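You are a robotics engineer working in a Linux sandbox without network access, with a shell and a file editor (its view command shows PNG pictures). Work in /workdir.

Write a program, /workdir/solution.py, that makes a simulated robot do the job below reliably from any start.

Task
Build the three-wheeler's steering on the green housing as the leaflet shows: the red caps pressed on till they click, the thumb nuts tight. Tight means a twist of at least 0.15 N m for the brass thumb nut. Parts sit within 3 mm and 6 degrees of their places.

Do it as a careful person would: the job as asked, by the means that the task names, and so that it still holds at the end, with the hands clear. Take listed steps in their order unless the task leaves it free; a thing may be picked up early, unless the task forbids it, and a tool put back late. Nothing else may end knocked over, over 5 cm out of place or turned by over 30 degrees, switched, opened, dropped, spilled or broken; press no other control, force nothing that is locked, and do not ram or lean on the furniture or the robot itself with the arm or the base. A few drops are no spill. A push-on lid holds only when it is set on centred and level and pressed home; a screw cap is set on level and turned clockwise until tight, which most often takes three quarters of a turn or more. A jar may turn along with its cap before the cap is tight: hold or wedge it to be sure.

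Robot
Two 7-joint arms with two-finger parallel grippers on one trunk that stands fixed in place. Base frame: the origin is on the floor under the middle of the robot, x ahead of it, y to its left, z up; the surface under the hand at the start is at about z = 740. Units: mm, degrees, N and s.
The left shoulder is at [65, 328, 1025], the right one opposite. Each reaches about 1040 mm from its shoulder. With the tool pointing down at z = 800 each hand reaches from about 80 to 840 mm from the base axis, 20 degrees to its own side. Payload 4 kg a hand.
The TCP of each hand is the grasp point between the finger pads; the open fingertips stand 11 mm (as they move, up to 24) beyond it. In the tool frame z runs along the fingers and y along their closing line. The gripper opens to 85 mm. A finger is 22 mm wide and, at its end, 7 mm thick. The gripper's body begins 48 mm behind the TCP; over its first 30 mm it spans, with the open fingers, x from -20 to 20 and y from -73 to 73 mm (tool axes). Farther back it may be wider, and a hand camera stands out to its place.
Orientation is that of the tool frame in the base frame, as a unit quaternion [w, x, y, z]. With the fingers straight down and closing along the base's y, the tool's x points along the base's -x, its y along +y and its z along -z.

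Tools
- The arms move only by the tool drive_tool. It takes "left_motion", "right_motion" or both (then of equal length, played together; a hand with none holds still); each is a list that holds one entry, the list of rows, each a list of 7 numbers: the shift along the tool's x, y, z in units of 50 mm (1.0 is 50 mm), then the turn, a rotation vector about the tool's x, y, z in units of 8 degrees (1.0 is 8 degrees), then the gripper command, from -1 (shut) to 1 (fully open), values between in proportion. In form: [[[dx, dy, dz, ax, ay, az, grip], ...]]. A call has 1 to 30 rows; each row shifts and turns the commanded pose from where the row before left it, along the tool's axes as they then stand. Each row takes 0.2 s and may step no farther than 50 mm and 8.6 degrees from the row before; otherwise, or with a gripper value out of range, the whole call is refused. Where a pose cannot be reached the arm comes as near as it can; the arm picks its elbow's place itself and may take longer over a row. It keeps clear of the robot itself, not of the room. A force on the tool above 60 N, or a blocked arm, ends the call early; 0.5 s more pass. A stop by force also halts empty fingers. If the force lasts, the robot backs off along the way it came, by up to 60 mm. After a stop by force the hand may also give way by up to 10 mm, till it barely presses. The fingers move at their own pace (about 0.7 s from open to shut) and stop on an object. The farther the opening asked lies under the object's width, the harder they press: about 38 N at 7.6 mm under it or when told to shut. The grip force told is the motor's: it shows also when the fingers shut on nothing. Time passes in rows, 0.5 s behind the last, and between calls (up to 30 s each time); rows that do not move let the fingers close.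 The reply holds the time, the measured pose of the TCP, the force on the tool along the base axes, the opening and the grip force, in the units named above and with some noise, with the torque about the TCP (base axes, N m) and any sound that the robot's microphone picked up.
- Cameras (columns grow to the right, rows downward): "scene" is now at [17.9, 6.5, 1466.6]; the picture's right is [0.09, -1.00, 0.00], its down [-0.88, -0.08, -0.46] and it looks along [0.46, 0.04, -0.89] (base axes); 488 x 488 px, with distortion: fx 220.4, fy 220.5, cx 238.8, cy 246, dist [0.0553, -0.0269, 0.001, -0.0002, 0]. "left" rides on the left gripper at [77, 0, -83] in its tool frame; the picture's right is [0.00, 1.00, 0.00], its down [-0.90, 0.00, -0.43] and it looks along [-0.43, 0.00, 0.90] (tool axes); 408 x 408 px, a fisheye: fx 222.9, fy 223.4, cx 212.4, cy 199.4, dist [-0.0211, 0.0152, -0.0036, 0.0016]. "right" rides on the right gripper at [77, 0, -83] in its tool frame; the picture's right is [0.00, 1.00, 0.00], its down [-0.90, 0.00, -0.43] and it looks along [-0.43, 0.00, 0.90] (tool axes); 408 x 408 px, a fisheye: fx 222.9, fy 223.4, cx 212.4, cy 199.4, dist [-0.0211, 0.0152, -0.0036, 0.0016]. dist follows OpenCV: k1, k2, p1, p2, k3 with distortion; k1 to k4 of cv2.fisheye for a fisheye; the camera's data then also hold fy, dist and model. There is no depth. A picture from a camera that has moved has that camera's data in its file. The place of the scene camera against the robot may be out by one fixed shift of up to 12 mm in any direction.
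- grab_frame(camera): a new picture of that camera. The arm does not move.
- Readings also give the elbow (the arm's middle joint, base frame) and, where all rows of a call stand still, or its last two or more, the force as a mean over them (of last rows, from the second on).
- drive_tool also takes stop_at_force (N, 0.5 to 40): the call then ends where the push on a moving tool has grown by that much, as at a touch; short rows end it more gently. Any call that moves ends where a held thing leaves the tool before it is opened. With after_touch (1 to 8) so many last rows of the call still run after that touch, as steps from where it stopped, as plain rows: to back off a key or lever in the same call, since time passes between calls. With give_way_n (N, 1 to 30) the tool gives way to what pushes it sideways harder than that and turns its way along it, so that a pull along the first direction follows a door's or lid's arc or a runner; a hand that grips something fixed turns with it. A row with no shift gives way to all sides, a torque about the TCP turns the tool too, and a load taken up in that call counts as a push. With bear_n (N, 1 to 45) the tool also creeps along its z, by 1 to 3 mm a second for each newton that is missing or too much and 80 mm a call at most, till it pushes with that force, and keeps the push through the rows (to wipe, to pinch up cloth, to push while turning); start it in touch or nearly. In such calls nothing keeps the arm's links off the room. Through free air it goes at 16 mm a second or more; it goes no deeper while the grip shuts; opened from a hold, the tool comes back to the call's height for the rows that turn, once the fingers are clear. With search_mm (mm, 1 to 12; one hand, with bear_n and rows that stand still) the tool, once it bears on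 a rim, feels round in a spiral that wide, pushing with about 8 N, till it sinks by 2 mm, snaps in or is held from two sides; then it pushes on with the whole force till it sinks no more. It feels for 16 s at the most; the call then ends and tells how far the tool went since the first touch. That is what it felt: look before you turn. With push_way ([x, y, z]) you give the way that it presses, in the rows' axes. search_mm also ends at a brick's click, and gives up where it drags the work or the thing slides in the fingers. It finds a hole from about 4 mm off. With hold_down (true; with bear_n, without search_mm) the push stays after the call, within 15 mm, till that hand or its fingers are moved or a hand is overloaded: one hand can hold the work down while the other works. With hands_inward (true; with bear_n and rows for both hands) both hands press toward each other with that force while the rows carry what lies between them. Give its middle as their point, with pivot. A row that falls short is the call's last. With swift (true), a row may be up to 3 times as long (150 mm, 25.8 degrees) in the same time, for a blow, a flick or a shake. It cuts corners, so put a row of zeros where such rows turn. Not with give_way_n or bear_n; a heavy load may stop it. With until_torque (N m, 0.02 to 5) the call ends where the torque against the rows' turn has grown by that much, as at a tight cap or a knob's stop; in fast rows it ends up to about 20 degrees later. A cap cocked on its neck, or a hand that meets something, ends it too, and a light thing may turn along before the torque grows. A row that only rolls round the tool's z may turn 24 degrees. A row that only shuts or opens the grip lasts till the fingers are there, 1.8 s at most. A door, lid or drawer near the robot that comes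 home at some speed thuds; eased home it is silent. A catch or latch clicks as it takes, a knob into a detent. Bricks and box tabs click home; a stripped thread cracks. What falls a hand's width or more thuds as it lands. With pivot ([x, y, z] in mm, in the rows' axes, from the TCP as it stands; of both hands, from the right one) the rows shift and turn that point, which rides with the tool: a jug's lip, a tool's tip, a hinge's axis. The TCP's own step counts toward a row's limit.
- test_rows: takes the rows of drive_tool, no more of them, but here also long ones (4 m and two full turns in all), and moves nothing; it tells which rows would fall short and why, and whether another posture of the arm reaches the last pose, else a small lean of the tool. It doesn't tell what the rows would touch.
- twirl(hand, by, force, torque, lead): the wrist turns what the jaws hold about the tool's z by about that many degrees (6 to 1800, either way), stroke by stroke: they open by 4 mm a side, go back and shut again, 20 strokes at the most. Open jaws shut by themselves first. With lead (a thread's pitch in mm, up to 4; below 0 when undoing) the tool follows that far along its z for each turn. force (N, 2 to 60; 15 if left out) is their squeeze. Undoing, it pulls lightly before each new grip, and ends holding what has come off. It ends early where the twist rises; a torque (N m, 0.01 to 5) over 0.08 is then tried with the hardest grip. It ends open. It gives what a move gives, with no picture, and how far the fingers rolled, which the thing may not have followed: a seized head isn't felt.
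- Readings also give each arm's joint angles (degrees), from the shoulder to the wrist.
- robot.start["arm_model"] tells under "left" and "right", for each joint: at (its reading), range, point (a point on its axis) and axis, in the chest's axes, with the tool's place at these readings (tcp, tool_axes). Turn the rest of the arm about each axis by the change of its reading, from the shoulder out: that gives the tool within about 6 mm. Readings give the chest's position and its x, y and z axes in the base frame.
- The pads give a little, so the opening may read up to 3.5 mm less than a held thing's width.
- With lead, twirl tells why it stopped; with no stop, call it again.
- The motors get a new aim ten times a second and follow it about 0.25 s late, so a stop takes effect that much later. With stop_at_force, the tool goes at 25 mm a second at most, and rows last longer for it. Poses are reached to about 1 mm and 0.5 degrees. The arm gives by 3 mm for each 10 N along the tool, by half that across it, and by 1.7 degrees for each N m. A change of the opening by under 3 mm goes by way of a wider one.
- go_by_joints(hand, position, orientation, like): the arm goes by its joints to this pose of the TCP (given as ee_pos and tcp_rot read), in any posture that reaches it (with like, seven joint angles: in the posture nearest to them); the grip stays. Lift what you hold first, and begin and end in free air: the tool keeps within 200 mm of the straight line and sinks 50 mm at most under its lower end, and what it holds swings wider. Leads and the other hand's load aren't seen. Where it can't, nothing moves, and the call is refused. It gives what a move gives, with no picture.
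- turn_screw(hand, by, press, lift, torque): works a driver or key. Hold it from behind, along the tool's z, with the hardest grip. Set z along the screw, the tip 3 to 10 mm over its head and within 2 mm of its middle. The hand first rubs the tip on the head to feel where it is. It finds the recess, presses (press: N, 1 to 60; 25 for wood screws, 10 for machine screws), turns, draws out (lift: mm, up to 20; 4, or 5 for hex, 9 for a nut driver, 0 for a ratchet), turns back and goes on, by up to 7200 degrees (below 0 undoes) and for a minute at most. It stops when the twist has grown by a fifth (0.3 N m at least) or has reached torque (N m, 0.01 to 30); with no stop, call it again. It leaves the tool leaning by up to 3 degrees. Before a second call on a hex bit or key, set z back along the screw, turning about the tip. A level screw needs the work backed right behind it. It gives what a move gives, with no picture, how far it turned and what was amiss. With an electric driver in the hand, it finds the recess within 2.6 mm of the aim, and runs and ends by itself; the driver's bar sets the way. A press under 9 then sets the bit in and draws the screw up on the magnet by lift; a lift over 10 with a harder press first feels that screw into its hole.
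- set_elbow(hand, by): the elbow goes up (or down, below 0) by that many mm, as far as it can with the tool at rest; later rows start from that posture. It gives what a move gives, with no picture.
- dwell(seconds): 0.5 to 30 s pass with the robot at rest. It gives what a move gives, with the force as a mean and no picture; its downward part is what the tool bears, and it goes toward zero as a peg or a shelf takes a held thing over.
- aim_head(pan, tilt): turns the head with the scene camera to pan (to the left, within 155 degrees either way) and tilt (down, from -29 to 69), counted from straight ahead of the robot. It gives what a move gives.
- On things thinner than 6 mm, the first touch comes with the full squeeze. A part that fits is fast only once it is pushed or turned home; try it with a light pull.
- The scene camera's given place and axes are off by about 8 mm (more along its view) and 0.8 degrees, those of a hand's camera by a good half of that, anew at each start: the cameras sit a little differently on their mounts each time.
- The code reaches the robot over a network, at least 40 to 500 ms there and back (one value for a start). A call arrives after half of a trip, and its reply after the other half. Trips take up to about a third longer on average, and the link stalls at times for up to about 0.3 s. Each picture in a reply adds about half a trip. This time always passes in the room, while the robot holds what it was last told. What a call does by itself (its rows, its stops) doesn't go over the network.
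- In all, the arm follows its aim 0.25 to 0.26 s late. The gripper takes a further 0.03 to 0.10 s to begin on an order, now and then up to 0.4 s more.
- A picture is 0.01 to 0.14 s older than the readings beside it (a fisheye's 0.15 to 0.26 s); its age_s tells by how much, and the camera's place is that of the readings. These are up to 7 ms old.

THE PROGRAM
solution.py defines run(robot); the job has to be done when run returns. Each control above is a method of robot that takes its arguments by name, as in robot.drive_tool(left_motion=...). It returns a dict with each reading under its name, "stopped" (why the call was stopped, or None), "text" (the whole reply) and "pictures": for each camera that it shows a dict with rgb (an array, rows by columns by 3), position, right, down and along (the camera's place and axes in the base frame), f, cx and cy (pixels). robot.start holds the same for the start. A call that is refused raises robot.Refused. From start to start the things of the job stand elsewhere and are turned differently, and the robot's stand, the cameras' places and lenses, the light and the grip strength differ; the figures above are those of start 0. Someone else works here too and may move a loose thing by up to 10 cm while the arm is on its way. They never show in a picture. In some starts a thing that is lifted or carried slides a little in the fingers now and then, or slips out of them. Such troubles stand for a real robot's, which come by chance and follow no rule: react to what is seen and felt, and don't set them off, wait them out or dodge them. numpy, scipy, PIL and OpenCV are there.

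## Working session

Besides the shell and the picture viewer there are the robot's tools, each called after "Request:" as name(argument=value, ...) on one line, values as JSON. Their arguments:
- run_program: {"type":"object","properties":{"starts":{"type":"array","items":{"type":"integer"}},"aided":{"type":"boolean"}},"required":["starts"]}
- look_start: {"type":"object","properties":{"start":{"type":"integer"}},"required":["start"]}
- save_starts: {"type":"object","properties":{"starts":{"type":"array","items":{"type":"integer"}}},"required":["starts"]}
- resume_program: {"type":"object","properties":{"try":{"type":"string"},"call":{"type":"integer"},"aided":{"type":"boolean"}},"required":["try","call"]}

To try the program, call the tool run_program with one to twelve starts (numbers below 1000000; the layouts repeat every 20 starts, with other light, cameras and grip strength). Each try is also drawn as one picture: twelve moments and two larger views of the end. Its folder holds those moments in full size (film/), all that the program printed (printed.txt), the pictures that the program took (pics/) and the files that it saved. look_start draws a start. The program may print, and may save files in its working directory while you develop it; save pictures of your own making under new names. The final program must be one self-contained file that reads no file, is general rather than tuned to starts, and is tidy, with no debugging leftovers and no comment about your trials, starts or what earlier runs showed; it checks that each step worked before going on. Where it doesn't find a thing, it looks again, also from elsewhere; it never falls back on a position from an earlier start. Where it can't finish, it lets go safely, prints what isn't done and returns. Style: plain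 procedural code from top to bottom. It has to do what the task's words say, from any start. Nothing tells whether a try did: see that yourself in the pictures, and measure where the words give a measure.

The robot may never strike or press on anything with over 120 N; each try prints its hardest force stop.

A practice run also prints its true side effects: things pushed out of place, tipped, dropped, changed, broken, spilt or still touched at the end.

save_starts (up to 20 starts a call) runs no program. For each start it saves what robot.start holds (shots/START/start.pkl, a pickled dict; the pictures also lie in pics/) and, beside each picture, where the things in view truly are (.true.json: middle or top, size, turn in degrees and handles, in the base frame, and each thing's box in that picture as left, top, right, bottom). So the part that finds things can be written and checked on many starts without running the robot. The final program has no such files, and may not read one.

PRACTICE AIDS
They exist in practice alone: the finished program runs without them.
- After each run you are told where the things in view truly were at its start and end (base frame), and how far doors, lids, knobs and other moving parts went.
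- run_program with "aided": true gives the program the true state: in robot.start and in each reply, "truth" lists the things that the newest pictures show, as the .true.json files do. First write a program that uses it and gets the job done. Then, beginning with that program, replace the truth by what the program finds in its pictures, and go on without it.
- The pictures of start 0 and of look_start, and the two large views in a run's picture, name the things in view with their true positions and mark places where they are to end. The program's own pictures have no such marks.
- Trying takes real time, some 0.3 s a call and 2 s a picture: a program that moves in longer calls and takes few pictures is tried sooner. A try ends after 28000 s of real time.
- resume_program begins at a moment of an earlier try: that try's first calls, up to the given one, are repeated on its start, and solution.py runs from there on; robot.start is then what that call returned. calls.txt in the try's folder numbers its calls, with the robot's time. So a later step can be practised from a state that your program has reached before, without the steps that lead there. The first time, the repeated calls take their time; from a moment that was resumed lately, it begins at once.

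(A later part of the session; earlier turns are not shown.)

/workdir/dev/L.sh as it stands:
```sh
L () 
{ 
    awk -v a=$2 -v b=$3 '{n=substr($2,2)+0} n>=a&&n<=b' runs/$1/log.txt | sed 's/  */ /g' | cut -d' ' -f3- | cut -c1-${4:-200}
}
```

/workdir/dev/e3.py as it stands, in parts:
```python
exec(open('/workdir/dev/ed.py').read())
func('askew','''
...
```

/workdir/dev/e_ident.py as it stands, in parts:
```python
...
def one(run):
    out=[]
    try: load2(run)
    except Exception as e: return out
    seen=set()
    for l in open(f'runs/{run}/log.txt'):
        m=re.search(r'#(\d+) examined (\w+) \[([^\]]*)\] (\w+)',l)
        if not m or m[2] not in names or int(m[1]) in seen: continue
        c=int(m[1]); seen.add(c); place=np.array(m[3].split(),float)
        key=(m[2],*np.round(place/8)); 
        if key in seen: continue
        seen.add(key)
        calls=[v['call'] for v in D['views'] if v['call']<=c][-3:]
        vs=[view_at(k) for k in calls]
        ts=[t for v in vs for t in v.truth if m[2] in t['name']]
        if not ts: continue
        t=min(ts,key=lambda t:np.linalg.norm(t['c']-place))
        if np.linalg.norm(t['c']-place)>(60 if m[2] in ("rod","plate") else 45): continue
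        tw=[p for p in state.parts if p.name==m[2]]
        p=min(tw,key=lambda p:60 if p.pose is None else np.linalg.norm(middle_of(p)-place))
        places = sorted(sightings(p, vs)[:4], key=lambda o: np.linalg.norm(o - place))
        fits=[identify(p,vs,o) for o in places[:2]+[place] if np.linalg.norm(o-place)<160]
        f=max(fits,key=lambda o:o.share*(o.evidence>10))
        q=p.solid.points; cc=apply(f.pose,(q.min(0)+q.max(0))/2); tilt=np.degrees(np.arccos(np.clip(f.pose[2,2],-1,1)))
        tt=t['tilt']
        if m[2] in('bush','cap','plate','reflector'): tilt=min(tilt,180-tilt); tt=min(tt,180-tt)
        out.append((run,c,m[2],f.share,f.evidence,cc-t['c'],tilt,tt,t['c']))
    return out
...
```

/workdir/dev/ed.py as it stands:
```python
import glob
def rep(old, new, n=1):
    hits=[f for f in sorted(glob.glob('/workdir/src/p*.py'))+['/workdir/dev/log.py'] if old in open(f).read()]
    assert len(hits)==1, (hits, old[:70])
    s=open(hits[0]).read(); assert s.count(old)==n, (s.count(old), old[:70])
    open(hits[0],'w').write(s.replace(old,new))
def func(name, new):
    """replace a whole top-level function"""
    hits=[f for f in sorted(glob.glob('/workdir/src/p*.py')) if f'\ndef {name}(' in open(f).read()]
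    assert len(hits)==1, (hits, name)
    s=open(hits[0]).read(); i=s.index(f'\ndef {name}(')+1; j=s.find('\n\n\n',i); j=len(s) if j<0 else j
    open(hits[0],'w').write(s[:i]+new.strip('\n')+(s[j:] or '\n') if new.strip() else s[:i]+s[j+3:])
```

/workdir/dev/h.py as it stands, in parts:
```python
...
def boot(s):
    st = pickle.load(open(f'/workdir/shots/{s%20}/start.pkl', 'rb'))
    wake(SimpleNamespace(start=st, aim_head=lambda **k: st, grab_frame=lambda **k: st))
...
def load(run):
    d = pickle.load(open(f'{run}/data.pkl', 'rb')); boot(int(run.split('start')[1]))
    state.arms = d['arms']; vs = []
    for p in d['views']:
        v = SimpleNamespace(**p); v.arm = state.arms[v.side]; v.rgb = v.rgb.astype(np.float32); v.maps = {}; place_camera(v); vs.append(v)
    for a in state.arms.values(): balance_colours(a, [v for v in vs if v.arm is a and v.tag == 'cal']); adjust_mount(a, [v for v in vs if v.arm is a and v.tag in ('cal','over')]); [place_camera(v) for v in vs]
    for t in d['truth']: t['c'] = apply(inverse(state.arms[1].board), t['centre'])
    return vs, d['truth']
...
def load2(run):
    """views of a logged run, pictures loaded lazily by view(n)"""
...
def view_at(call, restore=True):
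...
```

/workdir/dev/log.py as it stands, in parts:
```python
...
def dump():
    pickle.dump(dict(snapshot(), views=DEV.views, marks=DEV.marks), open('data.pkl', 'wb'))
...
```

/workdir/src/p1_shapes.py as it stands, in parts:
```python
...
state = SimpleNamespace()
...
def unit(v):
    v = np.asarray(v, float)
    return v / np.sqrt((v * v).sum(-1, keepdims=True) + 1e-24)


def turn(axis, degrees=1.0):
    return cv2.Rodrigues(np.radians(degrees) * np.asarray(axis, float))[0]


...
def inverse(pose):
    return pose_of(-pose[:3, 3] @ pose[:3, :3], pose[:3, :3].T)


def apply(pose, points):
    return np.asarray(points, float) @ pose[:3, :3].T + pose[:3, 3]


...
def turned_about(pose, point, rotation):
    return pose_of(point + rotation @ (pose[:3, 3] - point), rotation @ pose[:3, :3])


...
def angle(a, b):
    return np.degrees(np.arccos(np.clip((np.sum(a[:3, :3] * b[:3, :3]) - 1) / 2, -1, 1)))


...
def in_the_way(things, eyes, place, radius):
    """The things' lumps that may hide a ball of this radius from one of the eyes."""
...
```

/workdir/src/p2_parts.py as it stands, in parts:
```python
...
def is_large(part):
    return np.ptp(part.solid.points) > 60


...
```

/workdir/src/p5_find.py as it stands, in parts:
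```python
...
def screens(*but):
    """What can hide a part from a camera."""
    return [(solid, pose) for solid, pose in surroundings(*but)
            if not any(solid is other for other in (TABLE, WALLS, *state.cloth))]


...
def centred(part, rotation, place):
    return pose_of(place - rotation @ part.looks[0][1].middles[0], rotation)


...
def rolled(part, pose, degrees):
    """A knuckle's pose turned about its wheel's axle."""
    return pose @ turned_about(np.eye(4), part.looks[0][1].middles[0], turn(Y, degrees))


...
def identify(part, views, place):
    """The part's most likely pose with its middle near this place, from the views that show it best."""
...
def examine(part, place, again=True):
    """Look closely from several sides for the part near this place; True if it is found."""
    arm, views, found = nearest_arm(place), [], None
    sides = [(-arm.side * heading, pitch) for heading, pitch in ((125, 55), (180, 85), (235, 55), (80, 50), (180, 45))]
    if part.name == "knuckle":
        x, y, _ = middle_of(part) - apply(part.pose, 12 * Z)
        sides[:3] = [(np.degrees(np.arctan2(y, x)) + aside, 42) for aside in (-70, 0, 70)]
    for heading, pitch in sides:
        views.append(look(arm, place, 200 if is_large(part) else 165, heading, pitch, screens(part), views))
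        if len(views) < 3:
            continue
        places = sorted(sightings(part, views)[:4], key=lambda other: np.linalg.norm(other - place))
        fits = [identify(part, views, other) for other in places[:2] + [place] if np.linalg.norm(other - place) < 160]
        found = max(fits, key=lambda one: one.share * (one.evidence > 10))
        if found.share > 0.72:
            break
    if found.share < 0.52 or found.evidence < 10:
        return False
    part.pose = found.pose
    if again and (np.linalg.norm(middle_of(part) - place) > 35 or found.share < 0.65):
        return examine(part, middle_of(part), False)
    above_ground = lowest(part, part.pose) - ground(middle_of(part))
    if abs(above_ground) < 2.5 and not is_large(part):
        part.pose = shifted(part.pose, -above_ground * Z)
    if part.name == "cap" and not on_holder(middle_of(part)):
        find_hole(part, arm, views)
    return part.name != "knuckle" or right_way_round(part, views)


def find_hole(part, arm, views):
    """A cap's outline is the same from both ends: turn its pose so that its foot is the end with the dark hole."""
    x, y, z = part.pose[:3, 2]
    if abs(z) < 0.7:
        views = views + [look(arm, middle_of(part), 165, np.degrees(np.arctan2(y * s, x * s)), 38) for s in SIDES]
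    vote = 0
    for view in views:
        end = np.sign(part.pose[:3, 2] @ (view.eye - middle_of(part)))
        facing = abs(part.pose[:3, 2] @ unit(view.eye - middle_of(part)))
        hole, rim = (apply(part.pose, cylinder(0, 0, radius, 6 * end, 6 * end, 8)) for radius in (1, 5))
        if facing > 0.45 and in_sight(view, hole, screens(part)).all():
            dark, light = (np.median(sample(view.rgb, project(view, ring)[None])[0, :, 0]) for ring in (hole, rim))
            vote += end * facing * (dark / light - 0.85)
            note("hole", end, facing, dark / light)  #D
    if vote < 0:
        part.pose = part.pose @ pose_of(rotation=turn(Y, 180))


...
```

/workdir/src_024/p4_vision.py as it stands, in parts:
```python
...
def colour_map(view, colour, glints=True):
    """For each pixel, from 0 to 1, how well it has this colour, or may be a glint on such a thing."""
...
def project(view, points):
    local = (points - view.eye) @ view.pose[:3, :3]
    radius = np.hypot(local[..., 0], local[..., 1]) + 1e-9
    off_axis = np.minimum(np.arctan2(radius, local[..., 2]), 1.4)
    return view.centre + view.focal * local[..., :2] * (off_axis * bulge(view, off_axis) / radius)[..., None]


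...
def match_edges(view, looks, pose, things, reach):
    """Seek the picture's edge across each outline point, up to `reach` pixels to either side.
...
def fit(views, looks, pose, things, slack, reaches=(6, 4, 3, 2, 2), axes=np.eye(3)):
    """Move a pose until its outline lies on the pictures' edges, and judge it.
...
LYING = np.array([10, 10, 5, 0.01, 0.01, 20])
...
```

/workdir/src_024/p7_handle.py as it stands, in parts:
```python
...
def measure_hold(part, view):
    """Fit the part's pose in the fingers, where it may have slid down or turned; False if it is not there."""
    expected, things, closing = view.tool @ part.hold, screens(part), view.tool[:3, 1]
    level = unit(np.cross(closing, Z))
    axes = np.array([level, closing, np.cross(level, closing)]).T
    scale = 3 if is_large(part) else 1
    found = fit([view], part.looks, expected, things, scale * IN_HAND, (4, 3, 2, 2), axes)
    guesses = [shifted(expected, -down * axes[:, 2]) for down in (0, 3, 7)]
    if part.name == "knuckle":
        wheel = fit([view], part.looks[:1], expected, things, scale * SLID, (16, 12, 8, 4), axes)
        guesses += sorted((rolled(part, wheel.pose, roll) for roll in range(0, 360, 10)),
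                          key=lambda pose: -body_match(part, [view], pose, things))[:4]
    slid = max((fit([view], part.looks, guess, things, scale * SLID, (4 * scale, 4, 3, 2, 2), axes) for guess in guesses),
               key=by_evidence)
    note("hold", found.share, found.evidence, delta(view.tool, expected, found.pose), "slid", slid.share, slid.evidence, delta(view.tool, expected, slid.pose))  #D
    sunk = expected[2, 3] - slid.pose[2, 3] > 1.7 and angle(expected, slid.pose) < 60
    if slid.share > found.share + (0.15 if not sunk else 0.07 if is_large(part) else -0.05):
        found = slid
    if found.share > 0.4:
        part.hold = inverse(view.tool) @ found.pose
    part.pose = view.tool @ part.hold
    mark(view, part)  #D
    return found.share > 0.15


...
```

View /workdir/pics/m.png

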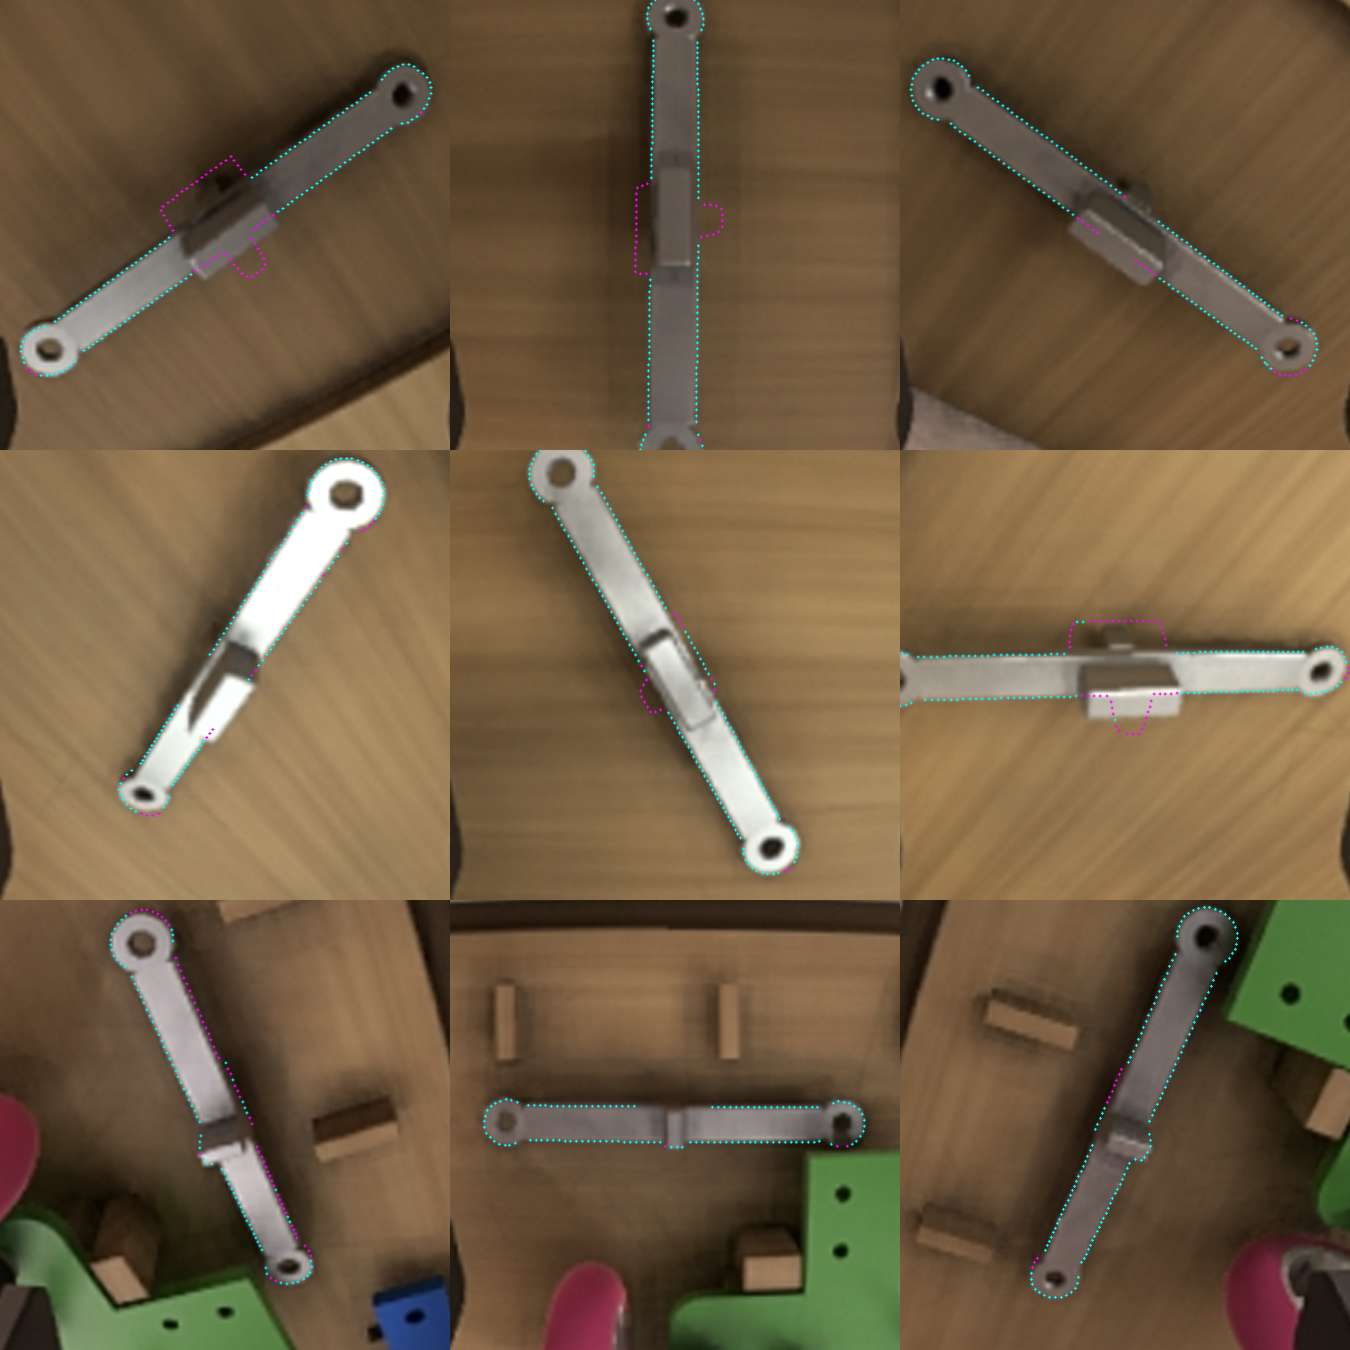

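```bash
cd /workdir; export OMP_NUM_THREADS=1 OPENBLAS_NUM_THREADS=1; sed -n '/^def bevelled/,/^def /p' src/p1*; cat > dev/f3.py <<'E'
import re
exec(open('/workdir/dev/h.py').read())
S=[]
for r in sorted(glob.glob('runs/02[124]*')):
    run=os.path.basename(r)
    try: load2(run)
    except Exception: continue
    seen=set()
    for l in open(f'runs/{run}/log.txt'):
        m=re.search(r'#(\d+) examined rod \[([^\]]*)\] True',l)
        if not m: continue
        c=int(m[1]); calls=[v['call'] for v in D['views'] if v['call']<=c][-3:]
        vs=[view_at(k) for k in calls]; p=state.parts[7]
        ts=[t for v in vs for t in v.truth if 'rod' in t['name']]
        if not ts or ts[0]['tilt'] not in (0,11,90,106,180): continue
        t=ts[0]; key=(t['tilt'],*np.round(t['c']/60))
        if key in seen: continue
        seen.add(key)
        f=identify(p,vs,t['c']); y=f.pose[:3,1]
        roll={11:0}.get(t['tilt'],t['tilt'])
        if t['tilt']!=11: y=unit(y*[1,1,0])
        x=unit(np.cross(y,Z)); R=np.array([x,y,np.cross(x,y)]).T
        th=screens(p)
        g=max((fit(vs,p.looks,centred(p,R@turn(Y,s*roll),apply(f.pose,2.5*Z)),th,LYING,(4,3,2,2)) for s in (1,-1)),key=by_evidence)
        for v in vs: colour_map(v,'silver')
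        S.append((run,c,t['tilt'],vs,g.pose,in_the_way(th,[v.eye for v in vs],t['c'],85)))
pickle.dump(S,open('/tmp/rodset.pkl','wb')); print(len(S),[s[2] for s in S])
E
python3 dev/f3.py; cat > dev/f4.py <<'E'
exec(open('/workdir/dev/h.py').read()); boot(0)
S=pickle.load(open('/tmp/rodset.pkl','rb')); p=state.parts[7]
rows=[]
for run,c,tilt,vs,pose,th in S:
    for v in vs:
        e=match_edges(v,p.looks,pose,th,2); e=e[e[:,7]>0]
        P=apply(inverse(pose),e[:,:3]); n=e[:,3:6]@pose[:3,:3]; k=np.linalg.norm(n,axis=1); n=n/k[:,None]
        rows.append(np.c_[P,n,e[:,6]/k])
R=np.vstack(rows); R[:,3]=np.abs(R[:,3])
def prof(name,m):
    a=np.degrees(np.arctan2(R[m,5],R[m,3])); print(name,' '.join(f"{lo+7}:{np.median(R[m,6][(a>=lo)&(a<lo+15)]):+.2f}({((a>=lo)&(a<lo+15)).sum()})" for lo in range(-90,90,15) if ((a>=lo)&(a<lo+15)).sum()>15))
y=np.abs(R[:,1]); ny=np.abs(R[:,4])
prof('bar',(y>16)&(y<56)); prof('eye',(y>62)&(ny<.5)); prof('tab top',(R[:,2]>19)&(ny<.3)); prof('tongue end',(R[:,2]<-14)&(ny<.3))
for nm,m in (('eye end',(y>62)&(ny>.8)),('tab side',(R[:,2]>6)&(ny>.8)),('tongue side',(R[:,2]<-1)&(ny>.8))): print(nm,np.median(R[m,6]).round(2),m.sum())
E
python3 dev/f4.py
```

```text
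def bevelled(x, y, z):
    return np.vstack([box(-1, 1, -1, 1, -1, 1) * ([x, y, z] - 0.7 * (1 - axis)) for axis in (X, Y, Z)])


def cylinder(x, y, radius, z0, z1, sides=24):
52 [0, 0, 0, 11, 0, 0, 0, 0, 0, 0, 106, 90, 106, 90, 0, 0, 106, 106, 90, 106, 11, 106, 106, 90, 0, 180, 180, 0, 106, 106, 90, 0, 11, 106, 106, 90, 106, 0, 11, 106, 90, 11, 0, 0, 0, 0, 0, 0, 11, 106, 0, 0]
bar -83:-0.31(778) -68:-0.11(817) -53:-0.09(475) -38:-0.16(262) -23:-1.15(663) -8:-0.25(2363) 7:+0.00(2496) 22:-0.09(1038) 37:+0.00(686) 52:-0.04(527) 67:-0.02(872) 82:-0.09(656)
eye -83:-0.40(409) -68:-0.23(287) -53:-0.13(157) -38:-0.01(100) -23:-1.25(205) -8:-0.16(615) 7:+0.05(684) 22:+0.03(304) 37:-0.00(216) 52:-0.02(185) 67:-0.13(245) 82:-0.25(339)
tab top 7:-0.31(224) 22:-0.36(410) 37:-0.34(289) 52:-0.44(168) 67:-0.43(286) 82:-0.41(244)
tongue end -83:-0.06(89) -68:+0.27(42) -53:+0.52(35) -23:+0.59(24) -8:+0.46(75)
eye end -0.14 1109
tab side -0.31 708
tongue side 0.15 615
```

```bash
cd /workdir; export OMP_NUM_THREADS=1 OPENBLAS_NUM_THREADS=1; cat > dev/f4.py <<'E'
exec(open('/workdir/dev/h.py').read()); boot(0)
S=pickle.load(open('/tmp/rodset.pkl','rb')); p=state.parts[7]
def region(vs,pose,th,t=.45):
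    s=0
    for v in vs:
        m=np.zeros(v.rgb.shape[:2],np.uint8)
        for l in p.solid.lumps: cv2.fillConvexPoly(m,cv2.convexHull((project(v,apply(pose,l))*16).astype(np.int32)),1,8,4)
        s+=np.sum(((colour_map(v,'silver')+colour_map(v,'silver',False))/2-t)[m>0])
    return s
def mid(vs,pose,th):
    e=np.vstack([match_edges(v,p.looks,pose,th,2) for v in vs]); e=e[np.abs(apply(inverse(pose),e[:,:3])[:,1])<15]
    m=np.sum(e[:,7]*np.exp(-.5*(e[:,6]/.9)**2)); return m-.4*len(e)
rl=lambda pose,a: pose@turned_about(np.eye(4),2.5*Z,turn(Y,a))
A=np.arange(-180,180,6)
for run,c,tilt,vs,pose,th in S:
    r=np.array([region(vs,rl(pose,a),th) for a in A]); m=np.array([mid(vs,rl(pose,a),th) for a in A])
    far=np.abs(A)>40
    b=r/8+m
    print(run[-2:],c,tilt,'reg',A[r.argmax()],round(r[30]-r[far].max()),'mid',A[m.argmax()],round(m[30]-m[far].max()),'both',A[b.argmax()],round(b[30]-b[far].max()),end=' | ' )
E
python3 dev/f4.py
```

```text
43 367 0 reg -6 52 mid 0 14 both 0 26 | 46 317 0 reg -6 93 mid 0 13 both 0 34 | 47 349 0 reg -6 35 mid 0 6 both 0 15 | 48 388 11 reg 0 72 mid -6 12 both 0 23 | 54 341 0 reg -6 -16 mid 0 11 both 0 9 | 55 323 0 reg -6 40 mid 0 6 both 0 18 | 57 413 0 reg -6 15 mid 0 5 both 0 11 | 58 379 0 reg -6 -51 mid -174 -4 both -6 -3 | 60 481 0 reg 0 138 mid 0 35 both 0 55 | 61 307 0 reg 0 191 mid 0 35 both 0 67 | 62 367 106 reg 0 479 mid 0 52 both 0 119 | 62 402 90 reg 0 440 mid 0 44 both 0 104 | 62 436 106 reg 0 462 mid -6 38 both 0 96 | 62 460 90 reg 6 580 mid 0 50 both 0 123 | 65 488 0 reg 0 171 mid 0 35 both 0 56 | 66 466 0 reg -6 39 mid 0 13 both 0 22 | 66 542 106 reg -6 349 mid 0 24 both 0 83 | 66 564 106 reg 0 482 mid 0 40 both 0 103 | 66 593 90 reg 0 401 mid 0 47 both 0 111 | 66 614 106 reg 0 490 mid 0 48 both 0 109 | 66 698 11 reg 0 148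 mid 0 40 both 0 61 | 66 721 106 reg -6 543 mid 0 56 both 0 132 | 66 739 106 reg 0 447 mid 0 37 both 0 104 | 66 877 90 reg 0 381 mid -6 54 both 0 119 | 67 430 0 reg 0 75 mid 0 8 both 0 24 | 67 457 180 reg -180 -4 mid -12 7 both 0 9 | 67 510 180 reg -6 -1 mid 0 11 both 0 16 | 71 378 0 reg 0 132 mid 0 35 both 0 53 | 71 411 106 reg 0 478 mid 0 41 both 0 101 | 71 440 106 reg 0 581 mid 0 35 both 0 107 | 71 467 90 reg -6 459 mid 0 61 both 0 129 | 72 433 0 reg -12 25 mid 0 22 both 0 32 | 72 466 11 reg 0 104 mid 0 21 both 0 40 | 72 502 106 reg 0 442 mid 0 46 both 0 104 | 72 522 106 reg 0 569 mid 0 41 both 0 112 | 72 545 90 reg 0 521 mid 0 65 both 0 146 | 72 595 106 reg 0 499 mid 0 37 both 0 109 | 73 328 0 reg 0 82 mid 0 7 both 0 17 | 73 465 11 reg 0 61 mid 0 24 both 0 33 | 73 535 106 reg 0 421 mid 0 47 both 0 100 | 73 721 90 reg 6 284 mid 0 61 both 6 97 | 73 749 11 reg 0 112 mid 0 35 both 0 51 | 74 459 0 reg -6 9 mid 0 1 both 0 12 | 74 490 0 reg -6 -10 mid -174 -2 both 0 0 | 75 437 0 reg -6 42 mid 0 1 both 0 14 | 78 495 0 reg -6 -20 mid 0 2 both 0 2 | 78 556 0 reg 0 45 mid 0 5 both 0 11 | 81 375 0 reg 0 160 mid 0 31 both 0 52 | 81 428 11 reg 0 115 mid 0 12 both 0 31 | 81 454 106 reg -6 230 mid -6 36 both -6 65 | 85 570 0 reg 6 163 mid 0 37 both 0 62 | 85 599 0 reg 6 5 mid 0 24 both 0 30 | 
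```

```bash
cd /workdir; export OMP_NUM_THREADS=1 OPENBLAS_NUM_THREADS=1; grep -h "intool rod" runs/02[124]*/log.txt | awk '{printf "%s/%s ", $(NF-1), $NF}'; echo; source dev/L.sh;  L 024_start71 478 480; L 024_start81 490 720 170 | grep -E "\? rod|MOVE|gripped|recheck|!|LOST|draw" | sed -E 's/truth \[[^]]*\] //' | head -14
cat > /tmp/e.py <<'E'
exec(open('dev/ed.py').read())
rep('''    part.pose = found.pose
    if again and''','''    part.pose = find_tab(part, views, found.pose) if part.name == "rod" else found.pose
    if again and''')
rep('''def find_hole(''','''def find_tab(part, views, pose):
    """The bar's outline tells little of the rod's roll: give the pose rolled so that the tab and the tongue fit."""
    poses, merits = [rolled(part, pose, roll) for roll in range(0, 360, 3)], []
    for pose in poses:
        edges = np.vstack([match_edges(view, part.looks, pose, screens(part), 2) for view in views])
        edges = edges[np.abs(apply(inverse(pose), edges[:, :3])[:, 1]) < 15]
        merits.append(verdict(pose, edges).evidence + 4.5 * (pose[2, 2] > 0.9))
    return poses[gaussian_filter1d(merits, 1, mode="wrap").argmax()]


def find_hole(''')
func('judge','''
def verdict(pose, edges):
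    """A pose with the share of its visible outline that has an edge, and the evidence in sum."""
    matched = np.sum(edges[:, 7] * np.exp(-0.5 * (edges[:, 6] / 0.9) ** 2))
    return SimpleNamespace(pose=pose, share=matched / max(len(edges), 12), evidence=matched - 0.4 * len(edges))


def judge(views, looks, pose, things):
    return verdict(pose, np.vstack([match_edges(view, looks, pose, things, 2) for view in views]))
''')
rep("165, heading, pitch, screens(part), views))","165, heading + 25 * part.misses, pitch, screens(part), views))")
E
python3 /tmp/e.py; sed -i 's/^        q=p.solid.points; cc=/        if m[2]=="rod": f.pose=find_tab(p,vs,f.pose)\n&/' dev/e_ident.py;  python3 dev/e_ident.py '02[1-4]*' rod | sed 's/  */ /g'
```

```text
3/0 1/3 3/0 0/3 0/0 3/0 12/11 1/0 2/0 0/2 3/0 2/2 1/1 7/1 1/0 0/1 1/0 2/1 1/0 2/1 105/106 105/106 93/90 0/3 0/0 1/0 3/0 100/93 107/106 93/90 107/106 94/91 92/91 144/38 106/106 106/106 90/90 151/31 105/106 90/90 11/11 27/27 0/3 1/0 179/180 2/0 108/105 104/106 102/90 108/106 108/106 109/106 105/106 109/106 109/106 108/106 109/106 108/106 95/90 98/99 108/106 11/11 106/106 109/106 89/90 109/106 108/106 108/106 89/90 1/2 1/0 12/11 123/122 108/106 107/106 106/106 106/106 107/106 106/106 107/106 90/91 11/11 73/72 1/2 1/0 3/0 20/18 4/2 3/0 23/23 1/0 2/1 2/0 1/2 6/0 157/23 152/35 109/106 3/0 2/1 
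#479 hold 0.77 81.16 [ 1.7 0.1 0. -0.2 11.6 -0.1] slid 0.84 102.23 [ 0.8 0.1 -0.4 -0.5 3. -0.3]
#479 intool rod [ 2. 0.2 31.5] err [ 1.2 -0.2 0.6] tilt 102 90
#479 REPLAN False (9.91 False)
#539 ? rod [-24.5 -21.2 18.2] tilt 171 [ 0.1 -0.2 -1. ] err [ 0. -0.4 -0.2] tilt 41 yaw 86.00
#539 MOVE right 8 makeshift cost 28.83 stand 0 tool [ 0.7 -0.2 -0.7] rest ([-215. -197.5 -43.1] [1. 0. 0.1])
#543 recheck 0.43 5.08 [0.2 2. 0. ]
#549 gripped 0.00 8 [ 0.6 -0.9 -0.2]
#575 ? rod [-24.4 -20.9 17.9] tilt 170 [-0.1 0.1 -1. ] err [ 0.1 -0.1 -0.5] tilt 41 yaw 86.00
#575 MOVE right 8 makeshift cost 28.51 stand 0 tool [ 0.6 -0.2 -0.8] rest ([-215. -197.5 -43.1] [1. 0. 0.1])
#579 recheck 0.39 -1.93 [0.6 0.7 0. ]
#587 gripped 0.20 8 [-0.2 0. -1.3]
#601 ? rod [-22.6 -21.3 18.4] tilt 169 [-0.1 0.2 -1. ] err [-0.1 -0.5 -0. ] tilt 39 yaw 86.00
#601 MOVE right 8 makeshift cost 28.08 stand 0 tool [ 0.6 -0.2 -0.8] rest ([-215. -197.5 -43.1] [1. 0. 0.1])
#605 recheck 0.37 -5.34 [-2.3 0. 0. ]
#613 gripped 0.10 8 [ 0.5 -0.1 0.4]
#627 ? rod [-20.7 -22.4 18.4] tilt 170 [ 0.1 -0.2 -1. ] err [-0.2 -0.6 0. ] tilt 39 yaw 86.00
#627 MOVE right 8 makeshift cost 28.35 stand 0 tool [ 0.6 -0.2 -0.7] rest ([-215. -197.5 -43.1] [1. 0. 0.1])
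rod 80 share pct [0.57 0.71 0.77] err pct [0.59 0.97 1.41] tilt [ 0.37 3. 170.06]
 022_start62 436 sh 0.58 ev 113 [ 0.79 0.05 -0.4 ] tilt 109/106 [ 17. 510. -42.]
 024_start66 510 sh 0.57 ev 87 [ 0.14 -0.06 -0.71] tilt 106/106 [ 93. 47. -30.]
 024_start67 457 sh 0.87 ev 185 [0.24 0.11 0.89] tilt 10/180 [ 99. 81. -22.]
 024_start72 595 sh 0.58 ev 98 [ 0.17 -0.5 -1.06] tilt 109/106 [-270. 172. -42.]
 024_start74 490 sh 0.87 ev 180 [0.26 0.42 0.83] tilt 9/0 [113. 84. -23.]
```

```bash
cd /workdir; export OMP_NUM_THREADS=1 OPENBLAS_NUM_THREADS=1; cat > /tmp/e.py <<'E'
exec(open('dev/ed.py').read())
func('find_tab','''
def tab_merit(part, views, pose):
    """How well the rod's tab and tongue fit the views, with a little in favour of its standing upright."""
    edges = np.vstack([match_edges(view, part.looks, pose, screens(part), 2) for view in views])
    return verdict(pose, edges[np.abs(apply(inverse(pose), edges[:, :3])[:, 1]) < 15]).evidence + 4.5 * (pose[2, 2] > 0.9)


def find_tab(part, views, pose):
    """The bar's outline tells little of the rod's roll: give the pose rolled to fit the tab, level if in doubt."""
    poses = [rolled(part, pose, roll) for roll in range(0, 360, 3)]
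    best = poses[gaussian_filter1d([tab_merit(part, views, one) for one in poses], 1, mode="wrap").argmax()]
    level = rolled(part, pose, np.degrees(np.arctan2(pose[2, 0], pose[2, 2])))
    poses = [fit(views, part.looks, one, screens(part), LYING, (3, 2)).pose for one in (best, level, rolled(part, level, 180))]
    return max(poses, key=lambda one: tab_merit(part, views, one) + 8 * (abs(one[2, 0]) < 0.01))
''')
rep('''    if slid.share > found.share + (0.15 if not sunk else 0.07 if is_large(part) else -0.05):
''','''    nearer = angle(expected, slid.pose) < angle(expected, found.pose) - 3
    if slid.share > found.share + (0 if nearer else 0.15 if not sunk else 0.07 if is_large(part) else -0.05):
''')
rep('''"""A knuckle's pose turned about its wheel's axle."""''','''"""A knuckle's pose turned about its wheel's axle, or the rod's about its length."""''')
E
python3 /tmp/e.py;  python3 dev/e_ident.py '02[1-4]*' rod | sed 's/  */ /g'; cat dev/mc.py
```

```text
rod 80 share pct [0.57 0.71 0.77] err pct [0.59 0.89 1.4 ] tilt [0.17 3. 3.17]
 022_start62 436 sh 0.58 ev 113 [ 0.72 0.19 -0.26] tilt 109/106 [ 17. 510. -42.]
 024_start66 510 sh 0.57 ev 87 [ 0.13 -0.03 -0.71] tilt 106/106 [ 93. 47. -30.]
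 024_start72 595 sh 0.58 ev 98 [ 0.34 -0.32 -0.72] tilt 109/106 [-270. 172. -42.]
exec(open('/workdir/dev/h.py').read())
rng=np.random.default_rng(int(sys.argv[2])); mode=sys.argv[1]; N=int(sys.argv[3]); res=[]
runs=sorted(glob.glob('/workdir/runs/019*'))
def setup(r,k):
    d=pickle.load(open(f'{r}/cp0.pkl','rb')); state.arms,state.cloth=d['arms'],d['cloth']; state.housing=np.eye(4)
    for n,(p,(pose,_)) in enumerate(zip(state.parts,d['parts'])): p.pose=p.goal if n<k else pose
    return state.parts[k]
boot(0)
if N:
  for it in range(N):
    r=runs[rng.integers(len(runs))]; k=rng.integers(13) if mode=='drop' else rng.choice([0,1,2,5,6,5,6,7]); p=setup(r,k)
    if p.pose is None: continue
    a=middle_of(p)[:2]
    for _ in range(50):
        if mode=='drop': xy=a+(p.goal[:2,3]-a)*min(1,rng.uniform(0,1.3))+rng.normal(0,30,2)
        elif mode=='moved': xy=a+(turn(Z,rng.uniform(0,360))@X)[:2]*rng.uniform(30,100)
        else: xy=np.array([rng.uniform(-220,260),rng.uniform(-470,500)])
        up=p.rests[rng.integers(len(p.rests))] if p.name not in('bush','plate') and (mode=='drop' or rng.random()<.4) else p.rests[0]
        if p.name=='rod' and up[2]==1: up=unit([0,.195,1])
        if p.name=='rod' and up[2]==-1: up=unit([0,.23,-1])
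        q=centred(p,turn(Z,rng.uniform(0,360))@up_turn(up),np.array([*xy,0])); q=shifted(q,(ground(xy)-lowest(p,q))*Z)
        if clearance(p.solid,shifted(q,.3*Z),surroundings(p))>0: break
    else: continue
    p.pose=q; t=time.time(); m=plan(p)
    res.append((r,k,q,m and (m.cost,m.grasp.kind,m.rest is None),time.time()-t))
    pickle.dump(res,open(f'/workdir/dev/mc_{mode}.pkl','wb'))
```

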